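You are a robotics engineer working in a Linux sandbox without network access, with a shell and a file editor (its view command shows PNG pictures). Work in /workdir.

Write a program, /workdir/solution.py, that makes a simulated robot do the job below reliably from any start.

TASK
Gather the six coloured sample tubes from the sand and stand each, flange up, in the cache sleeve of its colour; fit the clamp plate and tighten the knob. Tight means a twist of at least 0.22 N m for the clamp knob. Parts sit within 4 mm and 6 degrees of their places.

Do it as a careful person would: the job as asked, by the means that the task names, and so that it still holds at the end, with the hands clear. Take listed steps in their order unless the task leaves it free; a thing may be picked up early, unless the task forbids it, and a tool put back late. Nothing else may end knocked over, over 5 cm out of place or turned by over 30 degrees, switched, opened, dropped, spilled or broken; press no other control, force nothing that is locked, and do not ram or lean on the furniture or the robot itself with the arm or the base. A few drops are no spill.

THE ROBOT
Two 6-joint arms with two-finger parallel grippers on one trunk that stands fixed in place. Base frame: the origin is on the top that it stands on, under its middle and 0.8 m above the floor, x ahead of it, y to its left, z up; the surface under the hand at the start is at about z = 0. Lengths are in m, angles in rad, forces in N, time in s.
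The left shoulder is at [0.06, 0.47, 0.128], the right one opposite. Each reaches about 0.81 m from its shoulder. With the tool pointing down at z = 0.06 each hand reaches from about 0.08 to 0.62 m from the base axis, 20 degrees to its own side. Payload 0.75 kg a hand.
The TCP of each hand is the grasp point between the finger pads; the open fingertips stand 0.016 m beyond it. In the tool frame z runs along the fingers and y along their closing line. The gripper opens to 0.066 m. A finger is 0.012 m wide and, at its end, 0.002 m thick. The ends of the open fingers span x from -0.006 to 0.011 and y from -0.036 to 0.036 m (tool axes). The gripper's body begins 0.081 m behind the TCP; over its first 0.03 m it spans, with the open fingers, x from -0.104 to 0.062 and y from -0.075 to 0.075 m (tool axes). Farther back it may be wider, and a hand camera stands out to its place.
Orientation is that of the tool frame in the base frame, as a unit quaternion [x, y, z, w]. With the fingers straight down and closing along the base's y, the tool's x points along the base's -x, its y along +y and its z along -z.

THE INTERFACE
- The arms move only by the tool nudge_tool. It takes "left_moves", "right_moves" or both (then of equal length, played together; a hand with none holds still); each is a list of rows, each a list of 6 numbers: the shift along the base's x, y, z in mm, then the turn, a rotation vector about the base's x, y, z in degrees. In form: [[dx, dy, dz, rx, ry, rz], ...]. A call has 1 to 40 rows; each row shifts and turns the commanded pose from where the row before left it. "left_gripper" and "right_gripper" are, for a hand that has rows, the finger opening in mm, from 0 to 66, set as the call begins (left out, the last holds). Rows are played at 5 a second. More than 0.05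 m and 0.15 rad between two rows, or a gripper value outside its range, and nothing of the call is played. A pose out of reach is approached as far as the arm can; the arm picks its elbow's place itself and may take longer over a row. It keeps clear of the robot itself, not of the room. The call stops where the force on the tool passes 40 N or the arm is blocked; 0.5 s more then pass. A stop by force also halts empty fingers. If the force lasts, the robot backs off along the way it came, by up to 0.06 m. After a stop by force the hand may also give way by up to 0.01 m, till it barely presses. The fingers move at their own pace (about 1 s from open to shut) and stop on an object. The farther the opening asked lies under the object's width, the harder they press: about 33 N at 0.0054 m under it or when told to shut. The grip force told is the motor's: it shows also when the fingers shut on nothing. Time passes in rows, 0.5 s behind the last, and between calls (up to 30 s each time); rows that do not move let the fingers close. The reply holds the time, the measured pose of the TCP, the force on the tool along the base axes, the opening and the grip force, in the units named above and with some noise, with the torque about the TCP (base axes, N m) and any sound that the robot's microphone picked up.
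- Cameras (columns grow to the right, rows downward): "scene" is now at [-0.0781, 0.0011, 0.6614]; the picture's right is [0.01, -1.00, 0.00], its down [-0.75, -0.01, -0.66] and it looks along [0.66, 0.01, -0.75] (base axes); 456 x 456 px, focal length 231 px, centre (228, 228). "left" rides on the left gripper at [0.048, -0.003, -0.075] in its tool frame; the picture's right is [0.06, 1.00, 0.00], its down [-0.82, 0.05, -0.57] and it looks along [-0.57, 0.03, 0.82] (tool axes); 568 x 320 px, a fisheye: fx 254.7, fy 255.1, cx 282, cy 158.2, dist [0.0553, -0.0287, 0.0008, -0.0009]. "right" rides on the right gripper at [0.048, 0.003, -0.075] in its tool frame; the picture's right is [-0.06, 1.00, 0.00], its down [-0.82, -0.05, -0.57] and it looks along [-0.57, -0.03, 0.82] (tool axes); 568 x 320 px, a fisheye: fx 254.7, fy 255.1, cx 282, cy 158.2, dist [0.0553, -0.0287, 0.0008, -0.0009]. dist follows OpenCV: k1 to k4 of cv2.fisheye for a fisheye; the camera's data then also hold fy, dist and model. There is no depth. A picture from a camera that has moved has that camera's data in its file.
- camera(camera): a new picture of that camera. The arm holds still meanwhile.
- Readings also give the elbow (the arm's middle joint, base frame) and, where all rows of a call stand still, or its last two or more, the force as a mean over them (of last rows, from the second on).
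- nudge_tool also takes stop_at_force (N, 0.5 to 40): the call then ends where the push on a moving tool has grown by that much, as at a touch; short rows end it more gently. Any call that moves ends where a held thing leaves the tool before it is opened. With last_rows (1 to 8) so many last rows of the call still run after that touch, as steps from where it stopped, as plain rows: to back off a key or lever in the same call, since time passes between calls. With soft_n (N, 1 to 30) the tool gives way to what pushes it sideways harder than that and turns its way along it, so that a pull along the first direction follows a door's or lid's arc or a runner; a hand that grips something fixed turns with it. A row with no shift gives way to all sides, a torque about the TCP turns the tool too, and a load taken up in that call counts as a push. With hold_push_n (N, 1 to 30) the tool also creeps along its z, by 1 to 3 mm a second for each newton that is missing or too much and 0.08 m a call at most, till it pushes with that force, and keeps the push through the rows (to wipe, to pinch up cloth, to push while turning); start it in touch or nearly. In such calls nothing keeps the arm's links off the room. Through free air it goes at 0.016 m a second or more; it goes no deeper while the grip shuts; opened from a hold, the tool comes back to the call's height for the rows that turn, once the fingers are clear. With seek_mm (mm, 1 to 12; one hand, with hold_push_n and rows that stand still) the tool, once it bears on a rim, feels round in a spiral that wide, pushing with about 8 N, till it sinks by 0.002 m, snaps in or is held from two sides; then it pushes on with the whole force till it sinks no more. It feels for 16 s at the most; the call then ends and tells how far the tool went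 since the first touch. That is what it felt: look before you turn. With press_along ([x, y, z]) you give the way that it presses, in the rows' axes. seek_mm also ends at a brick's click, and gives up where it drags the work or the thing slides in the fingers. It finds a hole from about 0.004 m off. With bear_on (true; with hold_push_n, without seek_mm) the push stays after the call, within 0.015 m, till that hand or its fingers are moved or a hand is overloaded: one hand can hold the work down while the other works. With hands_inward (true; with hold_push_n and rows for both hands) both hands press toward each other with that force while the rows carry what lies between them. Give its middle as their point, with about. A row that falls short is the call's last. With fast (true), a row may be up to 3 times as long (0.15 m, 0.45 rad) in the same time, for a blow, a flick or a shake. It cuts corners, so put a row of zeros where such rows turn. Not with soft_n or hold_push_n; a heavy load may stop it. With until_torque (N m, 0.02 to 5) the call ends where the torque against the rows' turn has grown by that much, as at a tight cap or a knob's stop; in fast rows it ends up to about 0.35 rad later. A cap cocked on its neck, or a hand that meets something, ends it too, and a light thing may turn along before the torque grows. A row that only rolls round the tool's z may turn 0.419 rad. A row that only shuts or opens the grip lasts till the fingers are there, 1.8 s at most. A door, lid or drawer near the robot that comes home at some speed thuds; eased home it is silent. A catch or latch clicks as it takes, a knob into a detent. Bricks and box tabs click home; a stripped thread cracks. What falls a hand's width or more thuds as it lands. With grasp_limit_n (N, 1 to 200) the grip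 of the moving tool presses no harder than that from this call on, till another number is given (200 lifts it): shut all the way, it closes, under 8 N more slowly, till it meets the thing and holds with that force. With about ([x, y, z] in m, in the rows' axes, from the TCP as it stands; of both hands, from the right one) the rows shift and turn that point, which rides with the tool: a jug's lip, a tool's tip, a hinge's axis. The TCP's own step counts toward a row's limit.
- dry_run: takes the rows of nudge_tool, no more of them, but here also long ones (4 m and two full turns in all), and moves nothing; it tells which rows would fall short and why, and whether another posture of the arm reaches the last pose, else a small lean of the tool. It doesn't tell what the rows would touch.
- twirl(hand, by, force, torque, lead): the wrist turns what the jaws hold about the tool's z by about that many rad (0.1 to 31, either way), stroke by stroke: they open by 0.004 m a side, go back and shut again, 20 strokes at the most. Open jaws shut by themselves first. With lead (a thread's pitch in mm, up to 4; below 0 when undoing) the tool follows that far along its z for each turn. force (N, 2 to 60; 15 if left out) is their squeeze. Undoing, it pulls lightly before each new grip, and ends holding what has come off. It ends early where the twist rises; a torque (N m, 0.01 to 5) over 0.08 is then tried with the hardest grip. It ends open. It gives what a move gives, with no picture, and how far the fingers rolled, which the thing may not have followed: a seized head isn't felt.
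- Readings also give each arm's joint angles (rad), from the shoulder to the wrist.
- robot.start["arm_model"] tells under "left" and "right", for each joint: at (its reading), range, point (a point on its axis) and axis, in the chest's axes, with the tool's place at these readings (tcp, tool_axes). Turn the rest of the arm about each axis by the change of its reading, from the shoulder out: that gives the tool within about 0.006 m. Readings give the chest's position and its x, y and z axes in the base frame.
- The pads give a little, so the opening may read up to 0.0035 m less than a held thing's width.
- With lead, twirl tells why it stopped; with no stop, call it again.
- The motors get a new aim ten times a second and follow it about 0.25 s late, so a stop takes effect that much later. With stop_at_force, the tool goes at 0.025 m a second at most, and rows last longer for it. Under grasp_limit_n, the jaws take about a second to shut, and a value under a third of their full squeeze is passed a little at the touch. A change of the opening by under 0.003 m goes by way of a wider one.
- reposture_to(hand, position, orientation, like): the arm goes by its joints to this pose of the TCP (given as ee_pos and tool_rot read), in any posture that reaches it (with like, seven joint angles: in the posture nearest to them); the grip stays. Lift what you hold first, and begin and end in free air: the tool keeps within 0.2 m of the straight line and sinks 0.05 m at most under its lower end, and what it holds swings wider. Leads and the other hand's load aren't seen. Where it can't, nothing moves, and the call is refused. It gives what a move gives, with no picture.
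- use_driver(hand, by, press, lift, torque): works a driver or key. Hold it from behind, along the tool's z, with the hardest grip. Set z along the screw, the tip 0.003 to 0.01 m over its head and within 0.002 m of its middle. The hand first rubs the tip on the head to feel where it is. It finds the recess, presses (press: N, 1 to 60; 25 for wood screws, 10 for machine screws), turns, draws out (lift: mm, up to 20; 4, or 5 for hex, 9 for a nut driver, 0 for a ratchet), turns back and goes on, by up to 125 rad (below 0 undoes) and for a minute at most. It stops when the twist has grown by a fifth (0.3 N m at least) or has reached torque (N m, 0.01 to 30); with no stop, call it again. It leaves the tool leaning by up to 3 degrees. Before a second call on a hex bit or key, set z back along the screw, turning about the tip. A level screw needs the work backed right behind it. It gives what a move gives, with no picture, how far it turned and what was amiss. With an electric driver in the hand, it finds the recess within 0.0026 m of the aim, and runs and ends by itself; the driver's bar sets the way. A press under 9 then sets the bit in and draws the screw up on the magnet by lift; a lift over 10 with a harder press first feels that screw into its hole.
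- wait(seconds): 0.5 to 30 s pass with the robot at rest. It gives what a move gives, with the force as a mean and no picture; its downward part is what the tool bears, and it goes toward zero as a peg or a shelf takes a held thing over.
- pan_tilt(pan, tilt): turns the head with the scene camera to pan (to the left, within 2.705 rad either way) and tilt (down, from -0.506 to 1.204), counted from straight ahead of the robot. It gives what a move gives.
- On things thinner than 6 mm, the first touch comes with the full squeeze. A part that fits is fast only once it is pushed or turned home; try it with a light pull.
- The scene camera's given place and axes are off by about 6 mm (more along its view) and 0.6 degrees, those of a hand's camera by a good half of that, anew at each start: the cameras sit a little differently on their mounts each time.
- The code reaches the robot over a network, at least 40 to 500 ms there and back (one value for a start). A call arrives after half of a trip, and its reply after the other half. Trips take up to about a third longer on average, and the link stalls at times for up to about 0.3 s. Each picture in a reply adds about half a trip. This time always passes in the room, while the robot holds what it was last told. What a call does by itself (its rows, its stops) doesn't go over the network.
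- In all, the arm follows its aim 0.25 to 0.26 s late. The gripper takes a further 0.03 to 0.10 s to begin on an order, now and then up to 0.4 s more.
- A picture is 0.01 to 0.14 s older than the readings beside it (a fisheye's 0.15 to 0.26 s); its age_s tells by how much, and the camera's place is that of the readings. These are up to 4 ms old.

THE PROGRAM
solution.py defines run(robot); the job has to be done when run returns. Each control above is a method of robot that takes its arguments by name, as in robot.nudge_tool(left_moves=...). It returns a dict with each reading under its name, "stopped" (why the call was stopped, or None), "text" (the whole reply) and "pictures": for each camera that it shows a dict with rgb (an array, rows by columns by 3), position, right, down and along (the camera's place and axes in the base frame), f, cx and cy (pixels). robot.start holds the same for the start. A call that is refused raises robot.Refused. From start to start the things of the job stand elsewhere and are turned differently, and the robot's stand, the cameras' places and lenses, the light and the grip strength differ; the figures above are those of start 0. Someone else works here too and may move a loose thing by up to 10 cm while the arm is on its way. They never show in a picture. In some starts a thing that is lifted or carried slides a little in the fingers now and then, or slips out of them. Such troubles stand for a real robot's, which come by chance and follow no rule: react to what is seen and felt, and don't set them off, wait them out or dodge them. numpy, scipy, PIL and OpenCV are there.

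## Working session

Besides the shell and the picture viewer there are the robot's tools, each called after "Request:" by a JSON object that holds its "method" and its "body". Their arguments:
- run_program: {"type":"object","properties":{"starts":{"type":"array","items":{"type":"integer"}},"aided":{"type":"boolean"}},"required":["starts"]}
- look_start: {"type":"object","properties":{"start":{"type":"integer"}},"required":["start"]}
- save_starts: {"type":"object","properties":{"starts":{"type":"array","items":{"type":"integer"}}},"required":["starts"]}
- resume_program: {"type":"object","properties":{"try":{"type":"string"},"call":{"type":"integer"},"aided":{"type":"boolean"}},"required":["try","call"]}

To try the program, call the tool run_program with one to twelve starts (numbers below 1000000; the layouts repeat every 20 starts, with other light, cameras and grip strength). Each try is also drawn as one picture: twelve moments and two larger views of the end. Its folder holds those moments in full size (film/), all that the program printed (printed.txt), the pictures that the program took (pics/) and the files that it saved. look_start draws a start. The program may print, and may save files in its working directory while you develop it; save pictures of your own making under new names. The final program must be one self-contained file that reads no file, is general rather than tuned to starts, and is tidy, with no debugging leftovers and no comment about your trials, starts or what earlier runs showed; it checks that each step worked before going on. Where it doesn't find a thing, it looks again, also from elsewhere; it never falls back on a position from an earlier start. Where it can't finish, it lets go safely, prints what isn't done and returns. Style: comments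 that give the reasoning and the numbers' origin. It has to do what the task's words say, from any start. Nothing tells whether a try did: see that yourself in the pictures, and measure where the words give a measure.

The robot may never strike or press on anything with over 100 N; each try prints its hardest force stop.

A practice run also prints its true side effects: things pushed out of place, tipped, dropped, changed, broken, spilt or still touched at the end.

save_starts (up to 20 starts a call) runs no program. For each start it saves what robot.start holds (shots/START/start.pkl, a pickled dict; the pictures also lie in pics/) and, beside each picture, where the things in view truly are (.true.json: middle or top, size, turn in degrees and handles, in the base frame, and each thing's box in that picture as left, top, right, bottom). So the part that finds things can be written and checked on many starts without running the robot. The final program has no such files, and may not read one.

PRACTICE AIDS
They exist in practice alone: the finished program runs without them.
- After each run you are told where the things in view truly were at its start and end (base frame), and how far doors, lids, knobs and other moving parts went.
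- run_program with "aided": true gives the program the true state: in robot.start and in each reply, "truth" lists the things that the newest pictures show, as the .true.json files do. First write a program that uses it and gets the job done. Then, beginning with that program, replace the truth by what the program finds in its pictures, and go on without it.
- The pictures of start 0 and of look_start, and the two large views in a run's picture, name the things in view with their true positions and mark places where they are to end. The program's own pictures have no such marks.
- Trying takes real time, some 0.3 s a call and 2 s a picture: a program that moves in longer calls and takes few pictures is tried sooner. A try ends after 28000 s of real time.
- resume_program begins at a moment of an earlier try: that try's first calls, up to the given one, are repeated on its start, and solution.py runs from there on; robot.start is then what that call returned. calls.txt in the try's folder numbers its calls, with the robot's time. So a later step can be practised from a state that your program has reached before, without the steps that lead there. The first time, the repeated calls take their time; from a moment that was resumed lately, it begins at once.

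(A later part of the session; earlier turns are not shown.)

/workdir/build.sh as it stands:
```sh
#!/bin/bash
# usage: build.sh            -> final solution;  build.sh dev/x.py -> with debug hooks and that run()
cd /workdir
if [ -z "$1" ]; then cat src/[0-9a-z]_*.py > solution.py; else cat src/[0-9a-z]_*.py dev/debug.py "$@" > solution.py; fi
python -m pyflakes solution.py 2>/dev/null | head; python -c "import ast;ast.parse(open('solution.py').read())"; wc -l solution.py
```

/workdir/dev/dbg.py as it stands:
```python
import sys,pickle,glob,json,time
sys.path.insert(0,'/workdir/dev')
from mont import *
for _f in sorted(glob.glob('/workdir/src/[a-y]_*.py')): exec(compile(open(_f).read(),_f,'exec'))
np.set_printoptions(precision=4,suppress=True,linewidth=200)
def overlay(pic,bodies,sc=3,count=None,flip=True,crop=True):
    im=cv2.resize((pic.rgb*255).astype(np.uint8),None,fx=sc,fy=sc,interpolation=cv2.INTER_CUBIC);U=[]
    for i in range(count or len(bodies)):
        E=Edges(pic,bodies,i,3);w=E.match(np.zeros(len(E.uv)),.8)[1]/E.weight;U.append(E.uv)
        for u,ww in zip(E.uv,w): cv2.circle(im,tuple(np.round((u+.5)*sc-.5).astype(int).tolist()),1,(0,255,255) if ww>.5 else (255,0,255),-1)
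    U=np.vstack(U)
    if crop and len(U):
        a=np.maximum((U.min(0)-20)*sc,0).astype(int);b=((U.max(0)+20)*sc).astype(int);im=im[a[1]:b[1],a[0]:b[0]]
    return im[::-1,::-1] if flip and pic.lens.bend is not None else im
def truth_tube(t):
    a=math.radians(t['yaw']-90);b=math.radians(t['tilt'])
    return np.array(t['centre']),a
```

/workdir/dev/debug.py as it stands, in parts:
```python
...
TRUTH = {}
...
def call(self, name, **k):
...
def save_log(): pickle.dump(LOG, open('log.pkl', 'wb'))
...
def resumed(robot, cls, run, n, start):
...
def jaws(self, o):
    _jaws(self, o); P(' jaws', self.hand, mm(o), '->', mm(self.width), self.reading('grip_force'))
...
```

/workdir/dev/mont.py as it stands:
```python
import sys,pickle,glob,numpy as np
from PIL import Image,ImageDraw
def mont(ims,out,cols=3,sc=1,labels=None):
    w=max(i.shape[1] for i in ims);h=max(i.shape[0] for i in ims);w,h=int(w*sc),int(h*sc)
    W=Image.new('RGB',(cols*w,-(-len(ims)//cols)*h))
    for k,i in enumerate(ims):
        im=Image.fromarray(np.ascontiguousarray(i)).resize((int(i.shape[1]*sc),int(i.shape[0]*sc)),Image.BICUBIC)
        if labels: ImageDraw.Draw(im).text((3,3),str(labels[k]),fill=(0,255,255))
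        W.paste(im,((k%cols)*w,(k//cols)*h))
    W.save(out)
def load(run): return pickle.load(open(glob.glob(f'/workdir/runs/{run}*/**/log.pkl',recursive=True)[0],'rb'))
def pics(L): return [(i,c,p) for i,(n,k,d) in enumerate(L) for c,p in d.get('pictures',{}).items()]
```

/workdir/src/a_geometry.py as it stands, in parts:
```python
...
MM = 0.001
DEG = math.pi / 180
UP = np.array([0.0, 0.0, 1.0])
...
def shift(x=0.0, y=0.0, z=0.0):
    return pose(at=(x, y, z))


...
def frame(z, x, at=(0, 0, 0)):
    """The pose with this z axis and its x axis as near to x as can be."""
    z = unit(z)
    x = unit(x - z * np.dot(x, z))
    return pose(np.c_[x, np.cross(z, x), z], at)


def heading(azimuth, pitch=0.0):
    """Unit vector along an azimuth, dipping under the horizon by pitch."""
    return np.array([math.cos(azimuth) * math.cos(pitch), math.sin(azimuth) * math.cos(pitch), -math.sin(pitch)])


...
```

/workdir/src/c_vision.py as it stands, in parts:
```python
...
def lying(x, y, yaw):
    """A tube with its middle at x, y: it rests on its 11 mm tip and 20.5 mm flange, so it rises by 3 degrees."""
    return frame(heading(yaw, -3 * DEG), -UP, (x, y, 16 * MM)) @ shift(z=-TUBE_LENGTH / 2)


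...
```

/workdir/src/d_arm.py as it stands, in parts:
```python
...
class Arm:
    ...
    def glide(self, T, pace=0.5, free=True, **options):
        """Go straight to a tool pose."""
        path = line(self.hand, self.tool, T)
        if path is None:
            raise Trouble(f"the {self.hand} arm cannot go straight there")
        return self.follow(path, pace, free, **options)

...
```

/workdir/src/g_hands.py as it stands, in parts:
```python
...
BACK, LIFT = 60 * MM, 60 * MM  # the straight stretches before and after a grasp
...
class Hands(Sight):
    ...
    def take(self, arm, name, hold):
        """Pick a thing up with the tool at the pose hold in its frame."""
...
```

```bash
cd /workdir; cut -c1-300 runs/009*/dbg.txt
```

```text
[50 180s cpu14] >> place_tube ['red']
[50 180s cpu14] >> take ['right', 'red']
[51 198s cpu14]  follow left to [250. 330. 300.] d [ -433  -495  -136   334   825 -2199] e [  4 -11   0  -8   4   7] mm [-1.9  2.2  2.6] w 66.0 F [-2.2  1.8 -2.9] sag [ 1  9  5  1  5 -2]
[52 202s cpu14]  follow right to [261. -94.  84.] d [ 619 -236  631  180 -627  191] e [  4   9 -10  -3   2   0] mm [ 0.1  2.5 -1. ] w 65.9 F [1.7 4.4 0. ] sag [-2 17 13  3 -4  1]
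[53 202s cpu15] confirm red True [([0.72], [203.0])] (array([260.4,  60.4,  11.1]), 'truth off [-1.   2.   0.3] tilt 93 yaw 0.0')
[54 206s cpu15]  follow right to [261. -96.  44.] d [  -8   37   81    4 -125   -5] e [ 0  1 -6 -1  4 -6] mm [0.7 1.  1.3] w 51.1 F [ 1.   1.5 -0.4] sag [-1 17  9  2 -3 -2]
[55 208s cpu15]  follow right to [261. -97.  24.] d [ -1  29  34   0 -61   6] e [-1  1 -6  0  4  1] mm [0.9 0.8 0.9] w 51.1 F [-0.4  0.1 -0.3] sag [-2 17  7  2 -2 -2]
[56 210s cpu15]  jaws right 0 -> 26.6 32.5
[57 213s cpu15]  follow right to [261. -97.  84.] d [  1 -88 -77   2 163  -6] e [-3  8  4  3  3 -1] mm [-0.5 -2.4 -4.5] w 26.2 F [ 0.4  2.  -2.3] sag [-3 22 10  3 -1 -2]
[57 213s cpu15] >> stand ['right', 'red']
[58 222s cpu17]  follow right to [392.  13. 330.] d [  121   -80   -55 -1802  -457  -735] e [ 5 -1 -4  1 -4  2] mm [-2.5  2.3  1.8] w 26.2 F [1.3 4.3 1.5] sag [ 1 22  7  3 -3 -1]
[58 222s cpu17] >> station ['right']
[59 226s cpu18]  follow left to [382. 116. 222.] d [  -53   436    67   872  -935 -1237] e [ -5   0   8 -11   1   7] mm [ 0.3  3.5 -4.4] w 66.0 F [-3.9  1.3 -2.1] sag [-3  9 11 -3  6 -1]
[60 226s cpu18] watch red [([0.72, 0.73], [313.0, 190.0])] 1 grip change [-0.6  0.6 -2.5] [-0.   3.8  0. ] origin in cache [-55.4   6.  174.2] lean 3.9 truth off [-1.8 -1.4 -0.5] tilt 176 yaw 104.0
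[61 230s cpu18]  follow right to [394.  15. 314.] d [ -8  12  -2  81 -20 -56] e [-1  1  1  3  5  2] mm [ 0.8 -1.  -1.3] w 26.2 F [-0.8 -2.1 -1. ] sag [ 0 23  8  5 -1  1]
[62 232s cpu18]  follow right to [394.  15. 314.] d [ 1  0 -2 -3 -2 -2] e [ 4  0 -2  1  0 -2] mm [-1.7  1.5  0.6] w 26.2 F [-0.5  0.8 -0.3] sag [ 2 23  7  5 -1  0]
[63 233s cpu18]  follow right to [394.  15. 314.] d [-3  0  1  0  1  0] e [-2  0 -1 11 -1 -5] mm [ 0.9 -0.7 -0.9] w 26.2 F [-1.1 -2.1 -2. ] sag [ 1 23  7  6 -2  0]
[64 237s cpu18]  follow right to [394.  15. 281.] d [   1   31   69 -110   19  144] e [ -4   0  -4   7  -2 -11] mm [ 1.8 -0.8  1.1] w 26.2 F [2.1 3.5 0.3] sag [ 1 23  7  6 -2  0]
[65 241s cpu18]  follow right to [394.  15. 187.] d [   4  144  125 -228  102  341] e [ -3  -1  -5   2   1 -13] mm [ 1.8 -0.4  2.7] w 26.2 F [-0.1  2.1  0.7] sag [ 1 23  7  6 -2  0]
[65 241s cpu18] >> release ['right']
[66 242s cpu18]  jaws right 66.0 -> 65.8 0.1
[67 245s cpu19]  follow right to [342. -11. 190.] d [ 107 -108  184   43  110   30] e [ 2  2  1 -1  6  0] mm [-0.7  0.  -0.3] w 65.8 F [ 1.   4.1 -1.8] sag [ 2 23  8  5  1  0]
[68 245s cpu19] confirm red True [([0.67], [93.0])] (array([397.4,  20.5,  30.4]), 'truth off [-2.   5.1 -0.1] tilt 180 yaw 103.0')
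[68 245s cpu19] checkpoint 68 
[68 245s cpu19] >> place_tube ['orange']
[68 245s cpu19] >> take ['right', 'orange']
[70 259s cpu21]  follow right to [ 415. -140.   82.] d [-644  154 -550 2233  270 2320] e [-2 -6 -1 -4 -3 -1] mm [ 2.  -0.9  2.8] w 65.8 F [4.4 3.7 1.8] sag [ 0 20  7  3  0 -1]
[71 259s cpu21] confirm orange True [([0.64], [127.0])] (array([308.2,   0.4,   9.9]), 'truth off [-2.5  1.4 -0.6] tilt 93 yaw 36.0')
[72 262s cpu21]  follow right to [ 408. -134.   43.] d [  21   50   65   13 -105  -14] e [-2 -1 -6 -4  2  2] mm [ 2.  -0.2  1.8] w 50.8 F [-0.8 -0.8  1. ] sag [-1 19  4  2  0  0]
[73 264s cpu21]  follow right to [ 408. -134.   43.] d [ 2  2  4  2  0 -1] e [0 0 3 0 3 1] mm [-1.2 -1.  -1.1] w 50.8 F [-0.5  0.5  0.1] sag [-1 19  6  1  0  0]
[74 265s cpu21]  follow right to [ 408. -134.   43.] d [ 0 -1 -3  1 -4 -1] e [ 0  1  5 -3 -5  1] mm [-0.  -0.7 -1.7] w 50.8 F [ 5.8  4.7 -1. ] sag [-1 20  8  1 -2  0]
[75 268s cpu21]  follow right to [ 406. -130.   23.] d [  8  27  18   9 -47  -6] e [ 2 -5  4 -2  0  2] mm [-0.9  0.   1.4] w 50.8 F [-0.9 -0.7  0.4] sag [ 0 17 10  0 -1  1]
[76 269s cpu21]  jaws right 0 -> 26.7 32.6
[77 272s cpu21]  follow right to [ 406. -130.   83.] d [ -2 -71 -88 -12 156  36] e [ 0 15 -1 -4  1 -1] mm [ 0.1 -1.  -6.9] w 26.3 F [ 1.2  0.9 -2.4] sag [ 0 26 10 -2 -2  0]
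[77 272s cpu21] >> stand ['right', 'orange']
[78 277s cpu23] STOPPED nudge_tool stopped in row 11 (right hand): the held thing left the tool; the commanded pose is now the measured one clock: 276.9
left_ee_pos: [0.3844, 0.1155, 0.2195]
left_tool_rot: [0.655, 0.628, -0.247, 0.339]
left_ft_force: [-0.2, 0.7, 0.1]
left_torque: [0.02, 0.01, 0.02]
left_grip_width: 0.066
left_grip_force: 0.1
left_joint angles: [0.592, 0.054, 0.0, 1.772, 0.848, 0.86, -1.445]
left_elbow: [0.1234, 0.4294, 
[78 277s cpu23]  follow right to [429. -41. 336.] d [ -158  -114  -204  1081   -41 -3021] e [  76   60  217 -919  -44 2292] mm [   2.5  -86.6 -227.8] w 0.2 F [ 0.8 -0.8  0.9] sag [ 0 26 10 -2 -2  0]
```

View /workdir/runs/009_start6/film.png

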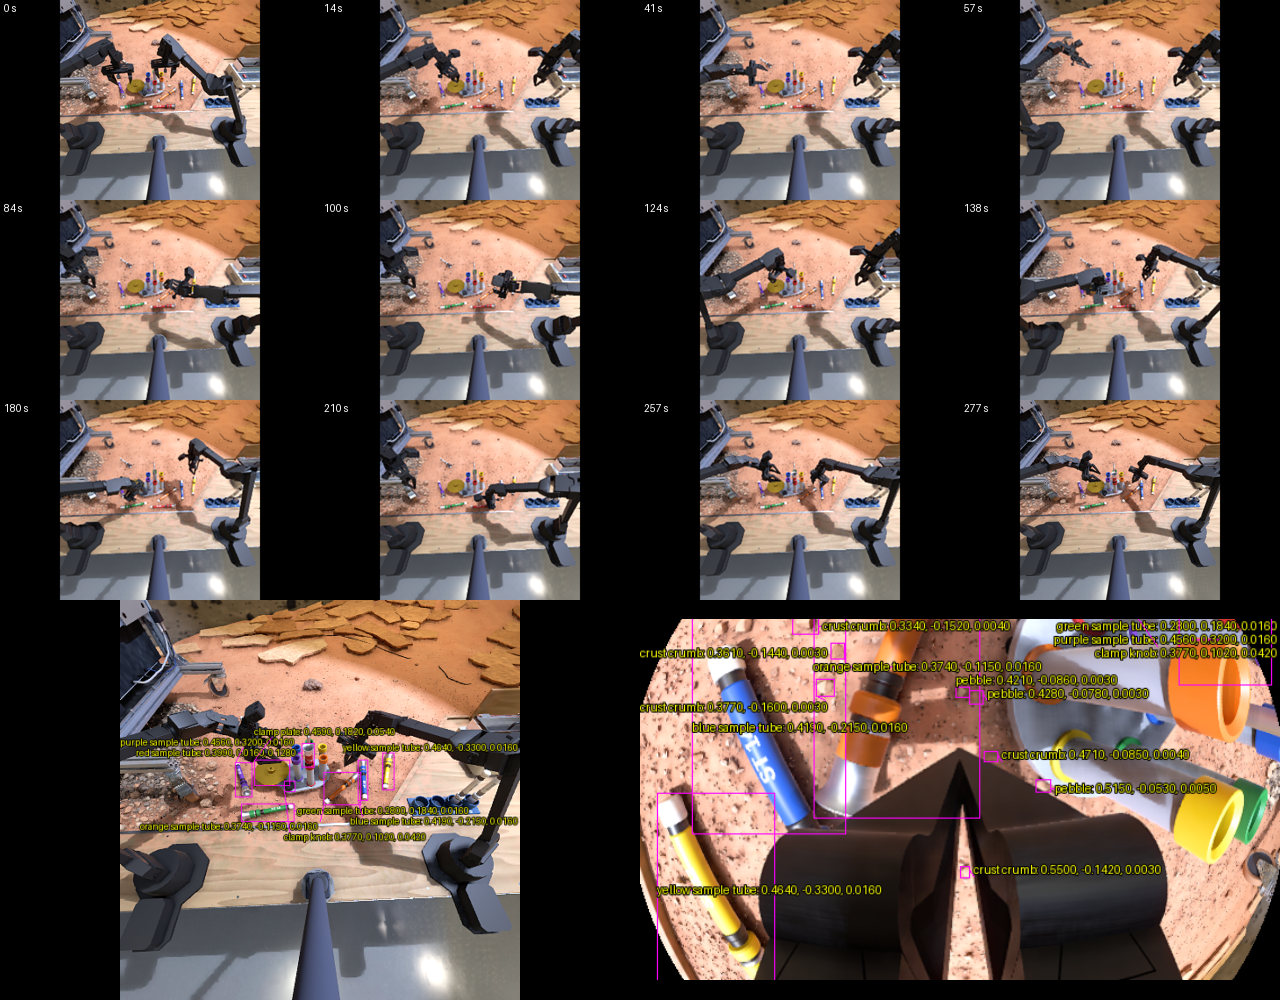

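```bash
cd /workdir/dev; cat > t3.py <<'E'
exec(open('dbg.py').read())
L=load('009')
for i,(n,k,d) in enumerate(L):
    t=[t for t in d.get('truth',[]) if t['name'] in('orange sample tube','red sample tube')]
    print(i+51,n,d.get('right_ee_pos'),d.get('right_grip_width'),[(x['name'][0],x['centre'],x['tilt'],x['yaw']) for x in t])
print(L[-1][2]['text']);print(np.array(L[-1][1]['right_moves'])[:13])
E
python t3.py; ls ../runs/009*/film ../runs/009*/pics
```

```text
51 nudge_tool [0.4848, -0.2985, 0.1686] 0.0659 [('r', [0.262, -0.039, 0.016], 93, 0.0), ('o', [0.369, -0.079, 0.016], 93, 36.0)]
52 nudge_tool [0.2614, -0.0929, 0.0837] 0.0659 [('r', [0.262, -0.039, 0.016], 93, 0.0), ('o', [0.369, -0.079, 0.016], 93, 36.0)]
53 camera None None [('r', [0.262, -0.039, 0.016], 93, 0.0), ('o', [0.369, -0.079, 0.016], 93, 36.0)]
54 nudge_tool [0.2632, -0.096, 0.0467] 0.0511 [('r', [0.262, -0.039, 0.016], 93, 0.0), ('o', [0.369, -0.079, 0.016], 93, 36.0)]
55 nudge_tool [0.2637, -0.0976, 0.0261] 0.0511 [('r', [0.262, -0.039, 0.016], 93, 0.0), ('o', [0.369, -0.079, 0.016], 93, 36.0)]
56 nudge_tool [0.2633, -0.0981, 0.0261] 0.0266 [('r', [0.263, -0.039, 0.016], 93, -1.0), ('o', [0.369, -0.079, 0.016], 93, 36.0)]
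57 nudge_tool [0.2612, -0.1005, 0.0806] 0.0262 [('r', [0.262, -0.041, 0.068], 96, -2.0), ('o', [0.369, -0.079, 0.016], 93, 36.0)]
58 nudge_tool [0.3956, 0.01, 0.3317] 0.0262 [('r', [0.398, 0.02, 0.273], 176, 104.0), ('o', [0.369, -0.079, 0.016], 93, 36.0)]
59 nudge_tool [0.3957, 0.0098, 0.3313] 0.0262 [('r', [0.398, 0.02, 0.272], 176, 104.0), ('o', [0.369, -0.079, 0.016], 93, 36.0)]
60 camera None None [('r', [0.398, 0.02, 0.272], 176, 104.0), ('o', [0.369, -0.079, 0.016], 93, 36.0)]
61 nudge_tool [0.4003, 0.0088, 0.3128] 0.0262 [('r', [0.399, 0.017, 0.253], 179, 103.0), ('o', [0.369, -0.079, 0.016], 93, 36.0)]
62 nudge_tool [0.3984, 0.0107, 0.3143] 0.0262 [('r', [0.397, 0.018, 0.255], 179, 103.0), ('o', [0.369, -0.079, 0.016], 93, 36.0)]
63 nudge_tool [0.4008, 0.0083, 0.313] 0.0262 [('r', [0.399, 0.016, 0.254], 179, 103.0), ('o', [0.369, -0.079, 0.016], 93, 36.0)]
64 nudge_tool [0.4017, 0.0083, 0.2822] 0.0262 [('r', [0.4, 0.015, 0.222], 179, 103.0), ('o', [0.369, -0.079, 0.016], 93, 36.0)]
65 nudge_tool [0.4013, 0.0091, 0.19] 0.0262 [('r', [0.4, 0.016, 0.13], 179, 103.0), ('o', [0.369, -0.079, 0.016], 93, 36.0)]
66 nudge_tool [0.4013, 0.0092, 0.19] 0.0658 [('r', [0.399, 0.016, 0.128], 180, 103.0), ('o', [0.369, -0.079, 0.016], 93, 36.0)]
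67 nudge_tool [0.3468, -0.0157, 0.1896] 0.0658 [('r', [0.399, 0.016, 0.128], 180, 103.0), ('o', [0.369, -0.079, 0.016], 93, 36.0)]
68 camera None None [('r', [0.399, 0.016, 0.128], 180, 103.0), ('o', [0.369, -0.079, 0.016], 93, 36.0)]
69 nudge_tool [0.4157, -0.1631, 0.0879] 0.0658 [('r', [0.399, 0.016, 0.128], 180, 103.0), ('o', [0.369, -0.079, 0.016], 93, 36.0)]
70 nudge_tool [0.4181, -0.1425, 0.0868] 0.0658 [('r', [0.399, 0.016, 0.128], 180, 103.0), ('o', [0.369, -0.079, 0.016], 93, 36.0)]
71 camera None None [('r', [0.399, 0.016, 0.128], 180, 103.0), ('o', [0.369, -0.079, 0.016], 93, 36.0)]
72 nudge_tool [0.4112, -0.1355, 0.0459] 0.0508 [('r', [0.399, 0.016, 0.128], 180, 103.0), ('o', [0.369, -0.079, 0.016], 93, 36.0)]
73 nudge_tool [0.4083, -0.1365, 0.0435] 0.0508 [('r', [0.399, 0.016, 0.128], 180, 103.0), ('o', [0.369, -0.079, 0.016], 93, 36.0)]
74 nudge_tool [0.4094, -0.1361, 0.043] 0.0508 [('r', [0.399, 0.016, 0.128], 180, 103.0), ('o', [0.369, -0.079, 0.016], 93, 36.0)]
75 nudge_tool [0.4061, -0.1323, 0.0258] 0.0508 [('r', [0.399, 0.016, 0.128], 180, 103.0), ('o', [0.369, -0.079, 0.016], 93, 36.0)]
76 nudge_tool [0.406, -0.1323, 0.0258] 0.0267 [('r', [0.399, 0.016, 0.128], 180, 103.0), ('o', [0.368, -0.08, 0.016], 93, 36.0)]
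77 nudge_tool [0.4064, -0.133, 0.0779] 0.0263 [('r', [0.399, 0.016, 0.128], 180, 103.0), ('o', [0.369, -0.082, 0.058], 103, 39.0)]
78 nudge_tool [0.4327, -0.1297, 0.1095] 0.0002 [('r', [0.399, 0.016, 0.128], 180, 103.0), ('o', [0.376, -0.114, 0.016], 93, 91.0)]
clock: 276.9
left_ee_pos: [0.3844, 0.1155, 0.2195]
left_tool_rot: [0.655, 0.628, -0.247, 0.339]
left_ft_force: [-0.2, 0.7, 0.1]
left_torque: [0.02, 0.01, 0.02]
left_grip_width: 0.066
left_grip_force: 0.1
left_joint angles: [0.592, 0.054, 0.0, 1.772, 0.848, 0.86, -1.445]
left_elbow: [0.1234, 0.4294, 0.425]
right_ee_pos: [0.4327, -0.1297, 0.1095]
right_tool_rot: [0.173, 0.966, 0.174, -0.079]
right_ft_force: [0.8, -0.8, 0.9]
right_torque: [0.07, 0.04, 0.04]
right_grip_width: 0.0002
right_grip_force: 23.0
right_joint angles: [0.6, 0.45, 0.0, 1.381, 0.387, 1.201, 0.831]
right_elbow: [0.2113, -0.3669, 0.3711]
right joints allow a turn about the tool's z of: [2.094, -3.84]
chest position: [-0.0001, -0.0, 0.128]
chest axes: [[1.0, 0.0, 0.0], [0.0, 1.0, 0.0], [0.0, 0.0, 1.0]]
head pan, tilt: [-0.038, 1.007]
stopped in row 11 (right hand): the held thing left the tool; the commanded pose is now the measured one
[[ 5.2399 -5.911  -9.6046 -0.5239 -0.0578  0.4142]
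 [11.5318 -6.0571 -3.3593  0.8399 -1.6713  1.4318]
 [ 3.0209  1.6099 11.1441  2.5734 -1.5923  3.7102]
 [ 0.6993  2.104   5.4427  2.0578 -1.1764  4.8853]
 [ 0.7552  2.0497  5.5795  2.0604 -1.3497  4.8393]
 [ 0.8086  1.99    5.7142  2.0594 -1.5212  4.7891]
 [ 0.8595  1.9248  5.8465  2.0549 -1.6903  4.7342]
 [ 0.9077  1.8544  5.9763  2.0471 -1.8571  4.675 ]
 [ 0.953   1.7789  6.1034  2.036  -2.0214  4.6117]
 [ 0.9953  1.6986  6.2277  2.0217 -2.1828  4.5441]
 [ 1.0346  1.6136  6.3493  2.0044 -2.3414  4.4726]
 [ 1.0708  1.524   6.4675  1.9841 -2.4967  4.3971]
 [ 1.1037  1.4303  6.5829  1.9611 -2.649   4.318 ]]
../runs/009_start6/film:
00_0s.png
01_14s.png
02_41s.png
03_57s.png
04_84s.png
05_100s.png
06_124s.png
07_138s.png
08_180s.png
09_210s.png
10_257s.png
11_277s.png

../runs/009_start6/pics:
071_right.json
071_right.png
075_right.json
075_right.png
084_left.json
084_left.png
093_left.json
093_left.png
097_right.json
097_right.png
```

```bash
cd /workdir; cat > dev/x3.py <<'E'
def run(robot):
    j = resumed(robot, Tubes, '008', 50, 6)
    for a in j.arms: a.__dict__.pop('play', None)
    a = j.arms[1]; c = 'orange'
    def tr():
        t = TRUTH[c + ' sample tube']; return t['centre'], t['tilt'], t['yaw']
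    global LIFT
    try:
        for s, depth, tilt in ((160, 5, 15), (147, 5, 15), (147, 1, 15), (147, 1, 0), (147, 2, 35), (160, 1, 0), (136, 1, 0), (100, 1, 0), (152, 1, 15)):
            hold = frame(heading(0, tilt * DEG), heading(0, (tilt + 90) * DEG), s * MM * UP) @ shift(-2.5 * MM, 0, -depth * MM)
            try:
                j.take(a, c, hold); out = [tr()]
                T = a.tool
                for k in range(2):
                    j.link.call('wait', seconds=3); out.append(tr()[1])
                a.glide(shift(z=.03) @ T, 1); a.glide(T, 1); out.append(tr()[1:])
                print(s, depth, tilt, 'w', a.width, out)
                a.glide(shift(z=-LIFT + .003) @ T, .3, free=False); a.jaws(.055); a.load = None
                a.glide(a.tool @ shift(z=-.05))
            except Trouble as e: print(s, depth, tilt, e); a.load = None
            m, _, yaw = tr(); j.things[c] = lying(m[0] - .002, m[1] + .0015, (yaw - 90) * DEG)
    finally: save_log()
E
./build.sh dev/x3.py
```

```text
1474 solution.py
```

Request:
{"method": "resume_program", "body": {"try": "008_start6", "call": 50, "aided": true}}

```text
start 6: the program ran to its end; ended at 447 s after 108 calls; force stops 0; side effects: crumb was pushed out of place; picture: runs/010_start6/film.png
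truly, at the start (base frame, m): red sample tube middle [0.262, -0.039, 0.016], turned 0.0 degrees; yellow sample tube middle [0.464, -0.33, 0.016], turned 72.0 degrees; green sample tube middle [0.28, 0.184, 0.016], turned -168.0 degrees; blue sample tube middle [0.419, -0.215, 0.016], turned 84.0 degrees; orange sample tube middle [0.369, -0.079, 0.016], turned 36.0 degrees; purple sample tube middle [0.456, 0.32, 0.016], turned -66.0 degrees; clamp plate middle [0.459, 0.182, 0.054], turned -90.0 degrees; clamp knob middle [0.377, 0.102, 0.042], turned -90.0 degrees; crust crumb middle [0.307, -0.035, 0.004], turned -38.0 degrees; sample cache middle [0.45, 0.071, 0.134], turned -90.0 degrees; crust crumb middle [0.304, -0.079, 0.004], turned 0.0 degrees; crust crumb middle [0.309, 0.232, 0.004], turned 4.0 degrees; crust crumb middle [0.251, 0.197, 0.004], turned -1.0 degrees; crust crumb middle [0.338, 0.157, 0.004], turned -90.0 degrees; crust crumb middle [0.316, 0.143, 0.004], turned -83.0 degrees; crust crumb middle [0.353, 0.21, 0.004], turned -29.0 degrees
truly, at the end (base frame, m): red sample tube middle [0.262, -0.039, 0.016], turned 0.0 degrees; yellow sample tube middle [0.464, -0.33, 0.016], turned 72.0 degrees; green sample tube middle [0.28, 0.184, 0.016], turned -168.0 degrees; blue sample tube middle [0.419, -0.215, 0.016], turned 84.0 degrees; orange sample tube middle [0.353, -0.088, 0.016], turned 36.0 degrees; purple sample tube middle [0.456, 0.32, 0.016], turned -66.0 degrees; clamp plate middle [0.459, 0.182, 0.054], turned -90.0 degrees; clamp knob middle [0.377, 0.102, 0.042], turned -90.0 degrees; crust crumb middle [0.377, -0.16, 0.003], turned 70.0 degrees; crust crumb middle [0.334, -0.152, 0.004], turned 28.0 degrees; pebble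 middle [0.421, -0.086, 0.003], turned -116.0 degrees; crust crumb middle [0.453, -0.175, 0.003], turned -40.0 degrees; pebble middle [0.428, -0.078, 0.003], turned -115.0 degrees; flat pebble middle [0.479, -0.11, 0.008], turned -107.0 degrees; crust crumb middle [0.314, -0.188, 0.003], turned 82.0 degrees; crust crumb middle [0.482, -0.154, 0.002], turned -81.0 degrees
160 5 15 w 0.0273 [([0.367, -0.079, 0.069], 93, 36.0), 93, 93, (93, 36.0)]
147 5 15 w 0.0273 [([0.364, -0.077, 0.068], 93, 36.0), 93, 93, (93, 36.0)]
147 1 15 w 0.0273 [([0.36, -0.078, 0.068], 93, 37.0), 93, 94, (94, 37.0)]
147 1 0 no room to grasp the orange
147 2 35 w 0.0272 [([0.353, -0.085, 0.07], 93, 37.0), 93, 93, (93, 36.0)]
160 1 0 w 0.0249 [([0.35, -0.086, 0.07], 93, 37.0), 93, 93, (93, 37.0)]
136 1 0 w 0.0251 [([0.348, -0.089, 0.072], 94, 37.0), 94, 94, (94, 37.0)]
100 1 0 no room to grasp the orange
152 1 15 w 0.0269 [([0.355, -0.089, 0.068], 93, 36.0), 93, 93, (93, 36.0)]
```

```bash
cd /workdir/dev; cat > t3.py <<'E'
exec(open('dbg.py').read())
L=load(sys.argv[1]);seen={};prev=None
for i,(n,k,d) in enumerate(L):
    cur={(t['name'],tuple(t['centre']),t['yaw'],tuple(t['size'])) for t in d.get('truth',[]) if 'tube' not in t['name']}
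    if prev is not None and n!='camera' and cur!=prev: print(i+51,n,d.get('right_ee_pos'),'gone',sorted(prev-cur),'new',sorted(cur-prev))
    for c in cur: seen[c]=i+51
    prev=cur
for c in sorted(seen,key=lambda c:c[1]): print(c,seen[c])
E
python t3.py 010 | cut -c1-400; grep -n "jaws\|confirm\|TEXT" ../runs/010*/dbg.txt | cut -c1-200
```

```text
54 nudge_tool [0.408, -0.1354, 0.0448] gone [('crust crumb', (0.471, -0.085, 0.004), 71.0, (0.009, 0.007, 0.007))] new [('crust crumb', (0.334, -0.152, 0.004), 28.0, (0.013, 0.012, 0.008))]
55 nudge_tool [0.4107, -0.1346, 0.046] gone [('crust crumb', (0.334, -0.152, 0.004), 28.0, (0.013, 0.012, 0.008))] new [('crust crumb', (0.471, -0.085, 0.004), 71.0, (0.009, 0.007, 0.007))]
56 nudge_tool [0.4078, -0.1306, 0.0275] gone [('crust crumb', (0.482, -0.154, 0.002), -81.0, (0.01, 0.007, 0.005))] new [('crust crumb', (0.334, -0.152, 0.004), 28.0, (0.013, 0.012, 0.008))]
57 nudge_tool [0.4078, -0.1324, 0.0258] gone [('crust crumb', (0.471, -0.085, 0.004), 71.0, (0.009, 0.007, 0.007))] new [('crust crumb', (0.482, -0.154, 0.002), -81.0, (0.01, 0.007, 0.005))]
59 nudge_tool [0.4056, -0.1319, 0.0788] gone [('crust crumb', (0.482, -0.154, 0.002), -81.0, (0.01, 0.007, 0.005))] new [('crust crumb', (0.471, -0.085, 0.004), 71.0, (0.009, 0.007, 0.007))]
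62 nudge_tool [0.4061, -0.1328, 0.106] gone [('crust crumb', (0.334, -0.152, 0.004), 28.0, (0.013, 0.012, 0.008)), ('crust crumb', (0.471, -0.085, 0.004), 71.0, (0.009, 0.007, 0.007))] new [('crust crumb', (0.316, 0.143, 0.004), -83.0, (0.011, 0.009, 0.007)), ('crust crumb', (0.338, 0.157, 0.004), -90.0, (0.014, 0.01, 0.008))]
63 nudge_tool [0.4066, -0.1306, 0.0836] gone [('crust crumb', (0.316, 0.143, 0.004), -83.0, (0.011, 0.009, 0.007)), ('crust crumb', (0.338, 0.157, 0.004), -90.0, (0.014, 0.01, 0.008))] new [('crust crumb', (0.334, -0.152, 0.004), 28.0, (0.013, 0.012, 0.008)), ('crust crumb', (0.471, -0.085, 0.004), 71.0, (0.009, 0.007, 0.007))]
66 nudge_tool [0.4106, -0.1409, 0.0725] gone [('crust crumb', (0.471, -0.085, 0.004), 71.0, (0.009, 0.007, 0.007))] new [('crust crumb', (0.482, -0.154, 0.002), -81.0, (0.01, 0.007, 0.005))]
67 nudge_tool [0.4045, -0.1307, 0.0836] gone [('crust crumb', (0.482, -0.154, 0.002), -81.0, (0.01, 0.007, 0.005))] new [('crust crumb', (0.471, -0.085, 0.004), 71.0, (0.009, 0.007, 0.007))]
76 nudge_tool [0.3962, -0.1197, 0.1083] gone [('crust crumb', (0.453, -0.175, 0.003), -40.0, (0.01, 0.005, 0.005)), ('crust crumb', (0.471, -0.085, 0.004), 71.0, (0.009, 0.007, 0.007)), ('flat pebble', (0.479, -0.11, 0.008), -107.0, (0.029, 0.023, 0.016))] new [('crust crumb', (0.255, 0.152, 0.003), -69.0, (0.011, 0.009, 0.006)), ('crust crumb', (0.316, 0.143, 0.004), -83.0, (0.011, 0.009, 0.007))
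77 nudge_tool [0.3964, -0.1182, 0.0856] gone [('crust crumb', (0.255, 0.152, 0.003), -69.0, (0.011, 0.009, 0.006)), ('crust crumb', (0.316, 0.143, 0.004), -83.0, (0.011, 0.009, 0.007)), ('crust crumb', (0.338, 0.157, 0.004), -90.0, (0.014, 0.01, 0.008))] new [('crust crumb', (0.453, -0.175, 0.003), -40.0, (0.01, 0.005, 0.005)), ('crust crumb', (0.471, -0.085, 0.004), 71.0, (0.009, 0.007, 0.007)), 
91 nudge_tool [0.3903, -0.1198, 0.1041] gone [('crust crumb', (0.453, -0.175, 0.003), -40.0, (0.01, 0.005, 0.005)), ('crust crumb', (0.471, -0.085, 0.004), 71.0, (0.009, 0.007, 0.007)), ('flat pebble', (0.479, -0.11, 0.008), -107.0, (0.029, 0.023, 0.016))] new [('crust crumb', (0.255, 0.152, 0.003), -69.0, (0.011, 0.009, 0.006)), ('crust crumb', (0.316, 0.143, 0.004), -83.0, (0.011, 0.009, 0.007))
92 nudge_tool [0.3915, -0.1184, 0.0814] gone [('crust crumb', (0.255, 0.152, 0.003), -69.0, (0.011, 0.009, 0.006)), ('crust crumb', (0.338, 0.157, 0.004), -90.0, (0.014, 0.01, 0.008))] new [('crust crumb', (0.453, -0.175, 0.003), -40.0, (0.01, 0.005, 0.005)), ('flat pebble', (0.479, -0.11, 0.008), -107.0, (0.029, 0.023, 0.016))]
93 nudge_tool [0.3902, -0.1194, 0.023] gone [('crust crumb', (0.316, 0.143, 0.004), -83.0, (0.011, 0.009, 0.007))] new [('crust crumb', (0.471, -0.085, 0.004), 71.0, (0.009, 0.007, 0.007))]
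96 nudge_tool [0.3792, -0.1223, 0.0797] gone [('crust crumb', (0.471, -0.085, 0.004), 71.0, (0.009, 0.007, 0.007)), ('flat pebble', (0.479, -0.11, 0.008), -107.0, (0.029, 0.023, 0.016))] new [('crust crumb', (0.304, -0.079, 0.004), 0.0, (0.013, 0.011, 0.007)), ('crust crumb', (0.316, 0.143, 0.004), -83.0, (0.011, 0.009, 0.007))]
98 nudge_tool [0.4064, -0.1493, 0.0774] gone [('crust crumb', (0.304, -0.079, 0.004), 0.0, (0.013, 0.011, 0.007)), ('crust crumb', (0.316, 0.143, 0.004), -83.0, (0.011, 0.009, 0.007))] new [('crust crumb', (0.482, -0.154, 0.002), -81.0, (0.01, 0.007, 0.005)), ('flat pebble', (0.479, -0.11, 0.008), -107.0, (0.029, 0.023, 0.016))]
100 nudge_tool [0.3879, -0.1352, 0.0389] gone [('crust crumb', (0.482, -0.154, 0.002), -81.0, (0.01, 0.007, 0.005))] new [('crust crumb', (0.314, -0.188, 0.003), 82.0, (0.013, 0.009, 0.007))]
101 nudge_tool [0.3818, -0.1245, 0.0228] gone [('flat pebble', (0.479, -0.11, 0.008), -107.0, (0.029, 0.023, 0.016))] new [('crust crumb', (0.304, -0.079, 0.004), 0.0, (0.013, 0.011, 0.007))]
107 nudge_tool [0.3814, -0.1284, 0.1044] gone [('crust crumb', (0.304, -0.079, 0.004), 0.0, (0.013, 0.011, 0.007)), ('crust crumb', (0.314, -0.188, 0.003), 82.0, (0.013, 0.009, 0.007)), ('crust crumb', (0.453, -0.175, 0.003), -40.0, (0.01, 0.005, 0.005))] new [('crust crumb', (0.255, 0.152, 0.003), -69.0, (0.011, 0.009, 0.006)), ('crust crumb', (0.316, 0.143, 0.004), -83.0, (0.011, 0.009, 0.007)),
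108 nudge_tool [0.3822, -0.1272, 0.0789] gone [('crust crumb', (0.255, 0.152, 0.003), -69.0, (0.011, 0.009, 0.006)), ('crust crumb', (0.338, 0.157, 0.004), -90.0, (0.014, 0.01, 0.008))] new [('crust crumb', (0.304, -0.079, 0.004), 0.0, (0.013, 0.011, 0.007)), ('crust crumb', (0.453, -0.175, 0.003), -40.0, (0.01, 0.005, 0.005))]
109 nudge_tool [0.3818, -0.1271, 0.0212] gone [('crust crumb', (0.316, 0.143, 0.004), -83.0, (0.011, 0.009, 0.007))] new [('crust crumb', (0.314, -0.188, 0.003), 82.0, (0.013, 0.009, 0.007))]
111 nudge_tool [0.3961, -0.1492, 0.0628] gone [('crust crumb', (0.304, -0.079, 0.004), 0.0, (0.013, 0.011, 0.007)), ('crust crumb', (0.314, -0.188, 0.003), 82.0, (0.013, 0.009, 0.007))] new [('crust crumb', (0.482, -0.154, 0.002), -81.0, (0.01, 0.007, 0.005)), ('flat pebble', (0.479, -0.11, 0.008), -107.0, (0.029, 0.023, 0.016))]
112 nudge_tool [0.3864, -0.1365, 0.0825] gone [('crust crumb', (0.482, -0.154, 0.002), -81.0, (0.01, 0.007, 0.005)), ('flat pebble', (0.479, -0.11, 0.008), -107.0, (0.029, 0.023, 0.016))] new [('crust crumb', (0.314, -0.188, 0.003), 82.0, (0.013, 0.009, 0.007)), ('crust crumb', (0.316, 0.143, 0.004), -83.0, (0.011, 0.009, 0.007))]
114 nudge_tool [0.386, -0.1355, 0.0423] gone [('crust crumb', (0.316, 0.143, 0.004), -83.0, (0.011, 0.009, 0.007))] new [('flat pebble', (0.479, -0.11, 0.008), -107.0, (0.029, 0.023, 0.016))]
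117 nudge_tool [0.387, -0.1382, 0.0221] gone [('crust crumb', (0.361, -0.144, 0.003), -60.0, (0.009, 0.006, 0.005))] new [('crust crumb', (0.361, -0.143, 0.003), -58.0, (0.009, 0.006, 0.005))]
118 nudge_tool [0.3875, -0.138, 0.0219] gone [('crust crumb', (0.361, -0.143, 0.003), -58.0, (0.009, 0.006, 0.005))] new [('crust crumb', (0.381, -0.145, 0.003), 87.0, (0.009, 0.006, 0.005))]
119 nudge_tool [0.3858, -0.1395, 0.0762] gone [('flat pebble', (0.479, -0.11, 0.008), -107.0, (0.029, 0.023, 0.016))] new [('crust crumb', (0.316, 0.143, 0.004), -83.0, (0.011, 0.009, 0.007))]
122 nudge_tool [0.3835, -0.1416, 0.105] gone [('crust crumb', (0.314, -0.188, 0.003), 82.0, (0.013, 0.009, 0.007))] new [('crust crumb', (0.338, 0.157, 0.004), -90.0, (0.014, 0.01, 0.008))]
123 nudge_tool [0.3858, -0.1385, 0.0794] gone [('crust crumb', (0.338, 0.157, 0.004), -90.0, (0.014, 0.01, 0.008))] new [('crust crumb', (0.314, -0.188, 0.003), 82.0, (0.013, 0.009, 0.007))]
124 nudge_tool [0.3853, -0.1394, 0.0219] gone [('crust crumb', (0.316, 0.143, 0.004), -83.0, (0.011, 0.009, 0.007))] new [('flat pebble', (0.479, -0.11, 0.008), -107.0, (0.029, 0.023, 0.016))]
125 nudge_tool [0.3851, -0.1396, 0.022] gone [('crust crumb', (0.381, -0.145, 0.003), 87.0, (0.009, 0.006, 0.005))] new [('crust crumb', (0.381, -0.146, 0.003), 87.0, (0.009, 0.006, 0.005))]
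126 nudge_tool [0.3824, -0.1366, 0.0696] gone [('crust crumb', (0.381, -0.146, 0.003), 87.0, (0.009, 0.006, 0.005)), ('flat pebble', (0.479, -0.11, 0.008), -107.0, (0.029, 0.023, 0.016))] new [('crust crumb', (0.316, 0.143, 0.004), -83.0, (0.011, 0.009, 0.007)), ('crust crumb', (0.381, -0.146, 0.003), 92.0, (0.009, 0.006, 0.005))]
127 nudge_tool [0.3701, -0.1175, 0.0815] gone [('crust crumb', (0.453, -0.175, 0.003), -40.0, (0.01, 0.005, 0.005))] new [('crust crumb', (0.304, -0.079, 0.004), 0.0, (0.013, 0.011, 0.007))]
129 nudge_tool [0.3694, -0.1201, 0.0436] gone [('crust crumb', (0.316, 0.143, 0.004), -83.0, (0.011, 0.009, 0.007)), ('crust crumb', (0.338, 0.157, 0.004), -90.0, (0.014, 0.01, 0.008))] new [('crust crumb', (0.303, -0.038, 0.004), -44.0, (0.015, 0.01, 0.008)), ('crust crumb', (0.453, -0.175, 0.003), -40.0, (0.01, 0.005, 0.005))]
131 nudge_tool [0.3665, -0.1224, 0.0385] gone [('crust crumb', (0.303, -0.038, 0.004), -44.0, (0.015, 0.01, 0.008))] new [('crust crumb', (0.304, -0.203, 0.003), 88.0, (0.008, 0.008, 0.005))]
132 nudge_tool [0.3728, -0.1197, 0.022] gone [('crust crumb', (0.304, -0.203, 0.003), 88.0, (0.008, 0.008, 0.005))] new [('crust crumb', (0.471, -0.085, 0.004), 71.0, (0.009, 0.007, 0.007))]
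133 nudge_tool [0.3682, -0.1207, 0.0206] gone [('crust crumb', (0.471, -0.085, 0.004), 71.0, (0.009, 0.007, 0.007))] new [('crust crumb', (0.303, -0.038, 0.004), -44.0, (0.015, 0.01, 0.008))]
134 nudge_tool [0.3688, -0.1196, 0.0203] gone [('crust crumb', (0.303, -0.038, 0.004), -44.0, (0.015, 0.01, 0.008))] new [('crust crumb', (0.302, -0.037, 0.004), -44.0, (0.015, 0.01, 0.008))]
135 nudge_tool [0.3692, -0.1213, 0.0758] gone [('crust crumb', (0.302, -0.037, 0.004), -44.0, (0.015, 0.01, 0.008)), ('crust crumb', (0.453, -0.175, 0.003), -40.0, (0.01, 0.005, 0.005))] new [('crust crumb', (0.316, 0.143, 0.004), -83.0, (0.011, 0.009, 0.007)), ('crust crumb', (0.338, 0.157, 0.004), -90.0, (0.014, 0.01, 0.008))]
138 nudge_tool [0.37, -0.1206, 0.1039] gone [('crust crumb', (0.314, -0.188, 0.003), 82.0, (0.013, 0.009, 0.007))] new [('crust crumb', (0.255, 0.152, 0.003), -69.0, (0.011, 0.009, 0.006))]
139 nudge_tool [0.37, -0.1204, 0.0819] gone [('crust crumb', (0.255, 0.152, 0.003), -69.0, (0.011, 0.009, 0.006))] new [('crust crumb', (0.314, -0.188, 0.003), 82.0, (0.013, 0.009, 0.007))]
140 nudge_tool [0.369, -0.1217, 0.0207] gone [('crust crumb', (0.316, 0.143, 0.004), -83.0, (0.011, 0.009, 0.007)), ('crust crumb', (0.338, 0.157, 0.004), -90.0, (0.014, 0.01, 0.008))] new [('crust crumb', (0.304, -0.203, 0.003), 88.0, (0.008, 0.008, 0.005)), ('crust crumb', (0.453, -0.175, 0.003), -40.0, (0.01, 0.005, 0.005))]
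142 nudge_tool [0.3667, -0.1201, 0.0685] gone [('crust crumb', (0.304, -0.203, 0.003), 88.0, (0.008, 0.008, 0.005)), ('crust crumb', (0.453, -0.175, 0.003), -40.0, (0.01, 0.005, 0.005))] new [('crust crumb', (0.316, 0.143, 0.004), -83.0, (0.011, 0.009, 0.007)), ('crust crumb', (0.338, 0.157, 0.004), -90.0, (0.014, 0.01, 0.008))]
143 nudge_tool [0.354, -0.0857, 0.0812] gone [('crust crumb', (0.314, -0.188, 0.003), 82.0, (0.013, 0.009, 0.007)), ('crust crumb', (0.338, 0.157, 0.004), -90.0, (0.014, 0.01, 0.008))] new [('crust crumb', (0.302, -0.037, 0.004), -45.0, (0.015, 0.01, 0.008)), ('crust crumb', (0.344, 0.004, 0.003), -38.0, (0.009, 0.006, 0.006))]
145 nudge_tool [0.3947, -0.1411, 0.0796] gone [('crust crumb', (0.302, -0.037, 0.004), -45.0, (0.015, 0.01, 0.008)), ('crust crumb', (0.304, -0.079, 0.004), 0.0, (0.013, 0.011, 0.007)), ('crust crumb', (0.344, 0.004, 0.003), -38.0, (0.009, 0.006, 0.006))] new [('crust crumb', (0.338, 0.157, 0.004), -90.0, (0.014, 0.01, 0.008)), ('crust crumb', (0.482, -0.154, 0.002), -81.0, (0.01, 0.007, 0.005)), 
147 nudge_tool [0.3916, -0.1353, 0.0434] gone [('crust crumb', (0.316, 0.143, 0.004), -83.0, (0.011, 0.009, 0.007))] new [('crust crumb', (0.471, -0.085, 0.004), 71.0, (0.009, 0.007, 0.007))]
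148 nudge_tool [0.3876, -0.1344, 0.0405] gone [('crust crumb', (0.482, -0.154, 0.002), -81.0, (0.01, 0.007, 0.005))] new [('crust crumb', (0.314, -0.188, 0.003), 82.0, (0.013, 0.009, 0.007))]
151 nudge_tool [0.386, -0.134, 0.0753] gone [('crust crumb', (0.471, -0.085, 0.004), 71.0, (0.009, 0.007, 0.007))] new [('crust crumb', (0.316, 0.143, 0.004), -83.0, (0.011, 0.009, 0.007))]
154 nudge_tool [0.3867, -0.134, 0.1031] gone [('crust crumb', (0.314, -0.188, 0.003), 82.0, (0.013, 0.009, 0.007)), ('flat pebble', (0.479, -0.11, 0.008), -107.0, (0.029, 0.023, 0.016))] new [('crust crumb', (0.255, 0.152, 0.003), -69.0, (0.011, 0.009, 0.006)), ('crust crumb', (0.338, 0.157, 0.004), -90.0, (0.014, 0.01, 0.008))]
155 nudge_tool [0.3861, -0.1331, 0.0797] gone [('crust crumb', (0.255, 0.152, 0.003), -69.0, (0.011, 0.009, 0.006)), ('crust crumb', (0.338, 0.157, 0.004), -90.0, (0.014, 0.01, 0.008))] new [('crust crumb', (0.314, -0.188, 0.003), 82.0, (0.013, 0.009, 0.007)), ('flat pebble', (0.479, -0.11, 0.008), -107.0, (0.029, 0.023, 0.016))]
156 nudge_tool [0.3858, -0.1324, 0.0218] gone [('crust crumb', (0.316, 0.143, 0.004), -83.0, (0.011, 0.009, 0.007))] new [('crust crumb', (0.471, -0.085, 0.004), 71.0, (0.009, 0.007, 0.007))]
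158 nudge_tool [0.3918, -0.1414, 0.0682] gone [('crust crumb', (0.471, -0.085, 0.004), 71.0, (0.009, 0.007, 0.007))] new [('crust crumb', (0.482, -0.154, 0.002), -81.0, (0.01, 0.007, 0.005))]
('crust crumb', (0.255, 0.152, 0.003), -69.0, (0.011, 0.009, 0.006)) 154
('crust crumb', (0.302, -0.037, 0.004), -44.0, (0.015, 0.01, 0.008)) 134
('crust crumb', (0.302, -0.037, 0.004), -45.0, (0.015, 0.01, 0.008)) 144
('crust crumb', (0.303, -0.038, 0.004), -44.0, (0.015, 0.01, 0.008)) 133
('crust crumb', (0.304, -0.203, 0.003), 88.0, (0.008, 0.008, 0.005)) 141
('crust crumb', (0.304, -0.079, 0.004), 0.0, (0.013, 0.011, 0.007)) 144
('crust crumb', (0.314, -0.188, 0.003), 82.0, (0.013, 0.009, 0.007)) 158
('crust crumb', (0.316, 0.143, 0.004), -83.0, (0.011, 0.009, 0.007)) 155
('crust crumb', (0.334, -0.152, 0.004), 28.0, (0.013, 0.012, 0.008)) 158
('crust crumb', (0.338, 0.157, 0.004), -90.0, (0.014, 0.01, 0.008)) 154
('crust crumb', (0.344, 0.004, 0.003), -38.0, (0.009, 0.006, 0.006)) 144
('crust crumb', (0.361, -0.144, 0.003), -60.0, (0.009, 0.006, 0.005)) 116
('crust crumb', (0.361, -0.143, 0.003), -58.0, (0.009, 0.006, 0.005)) 117
('crust crumb', (0.377, -0.16, 0.003), 70.0, (0.01, 0.009, 0.006)) 158
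('clamp knob', (0.377, 0.102, 0.042), -90.0, (0.04, 0.04, 0.024)) 158
('crust crumb', (0.381, -0.146, 0.003), 87.0, (0.009, 0.006, 0.005)) 125
('crust crumb', (0.381, -0.146, 0.003), 92.0, (0.009, 0.006, 0.005)) 127
('crust crumb', (0.381, -0.145, 0.003), 87.0, (0.009, 0.006, 0.005)) 124
('crust crumb', (0.385, -0.241, 0.001), 26.0, (0.009, 0.006, 0.006)) 51
('pebble', (0.421, -0.086, 0.003), -116.0, (0.008, 0.007, 0.006)) 158
('pebble', (0.428, -0.078, 0.003), -115.0, (0.01, 0.009, 0.007)) 158
('crust crumb', (0.453, -0.175, 0.003), -40.0, (0.01, 0.005, 0.005)) 158
('clamp plate', (0.459, 0.182, 0.054), -90.0, (0.15, 0.15, 0.02)) 158
('crust crumb', (0.471, -0.085, 0.004), 71.0, (0.009, 0.007, 0.007)) 157
('flat pebble', (0.479, -0.11, 0.008), -107.0, (0.029, 0.023, 0.016)) 158
('crust crumb', (0.482, -0.154, 0.002), -81.0, (0.01, 0.007, 0.005)) 158
3:[52 186s cpu2] confirm orange True [([0.68], [155.0])] (array([309. ,   1.1,  10.3]), 'truth off [-2.1  1.9  0. ] tilt 93 yaw 36.0')
9:[58 198s cpu2]  jaws right 0 -> 27.3 33.3
14:[65 219s cpu2]  jaws right 55.0 -> 55.1 0.0
18:[68 224s cpu2] confirm orange True [([0.68], [169.0])] (array([306.5,   2.4,  10.7]), 'truth off [-2.7  2.9  0.6] tilt 93 yaw 36.0')
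22:[72 232s cpu2]  jaws right 0 -> 27.3 33.1
27:[79 252s cpu2]  jaws right 55.0 -> 55.7 0.1
31:[82 257s cpu3] confirm orange True [([0.68], [173.0])] (array([300.9,   2.8,  10.4]), 'truth off [-2.7  1.9  0.5] tilt 93 yaw 36.0')
36:[87 268s cpu3]  jaws right 0 -> 27.3 33.1
41:[94 288s cpu3]  jaws right 55.0 -> 55.3 0.1
45:[97 293s cpu4] confirm orange True [([0.62], [139.0])] (array([292.7,  -1.5,  10.5]), 'truth off [-2.8  2.2  0.3] tilt 93 yaw 37.0')
48:[99 298s cpu5] confirm orange True [([0.6], [128.0])] (array([292.8,  -3.1,  10.4]), 'truth off [-2.4  0.9  0.1] tilt 93 yaw 37.0')
52:[103 307s cpu5]  jaws right 0 -> 27.2 32.7
57:[110 327s cpu5]  jaws right 55.0 -> 55.2 0.0
61:[113 336s cpu7] confirm orange True [([0.64], [139.0])] (array([291.9,  -3.6,  10.7]), 'truth off [-3.7  2.4  1.2] tilt 93 yaw 37.0')
66:[118 346s cpu7]  jaws right 0 -> 24.9 33.0
71:[125 366s cpu7]  jaws right 55.0 -> 54.7 0.0
75:[128 371s cpu7] confirm orange True [([0.65], [150.0])] (array([290.3,  -4.7,  10.3]), 'truth off [-2.6  2.2  1.3] tilt 93 yaw 37.0')
81:[134 384s cpu7]  jaws right 0 -> 25.1 32.8
86:[141 403s cpu7]  jaws right 55.0 -> 55.0 0.1
90:[144 409s cpu8] confirm orange True [([0.7], [171.0])] (array([295.3,  -2.5,   9.9]), 'truth off [-3.3  3.2  0.3] tilt 93 yaw 36.0')
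93:[146 416s cpu10] confirm orange True [([0.68], [167.0])] (array([296.3,  -3.4,  10.6]), 'truth off [-2.4  2.3  0.5] tilt 93 yaw 36.0')
97:[150 425s cpu10]  jaws right 0 -> 26.9 33.0
102:[157 445s cpu10]  jaws right 55.0 -> 55.0 0.1
```

```bash
cd /workdir/dev; cat > m2.py <<'E'
from mont import *
import re
fs=sorted(glob.glob(f'/workdir/runs/{sys.argv[1]}_*/pic_*.pkl'),key=lambda f:int(re.findall(r'pic_(\d+)',f)[0]))
num=lambda f:int(re.findall(r'pic_(\d+)',f)[0])
if len(sys.argv)>3: fs=[f for f in fs if num(f) in set(map(int,sys.argv[3].split(',')))] if ',' in sys.argv[3] else [f for f in fs if int(sys.argv[3].split('-')[0])<=num(f)<=int(sys.argv[3].split('-')[1])]
D=[pickle.load(open(f,'rb')) for f in fs]
sc=float(sys.argv[2]) if len(sys.argv)>2 else 1
mont([d['data']['rgb'][::-1,::-1] if d['arm'] else d['data']['rgb'][100:420] for d in D],'/workdir/v/a.png',cols=max(1,int(3.01/sc)),sc=sc,labels=[(num(f),d['arm']) for f,d in zip(fs,D)])
E
python m2.py 010
```

```text
(no output)
```

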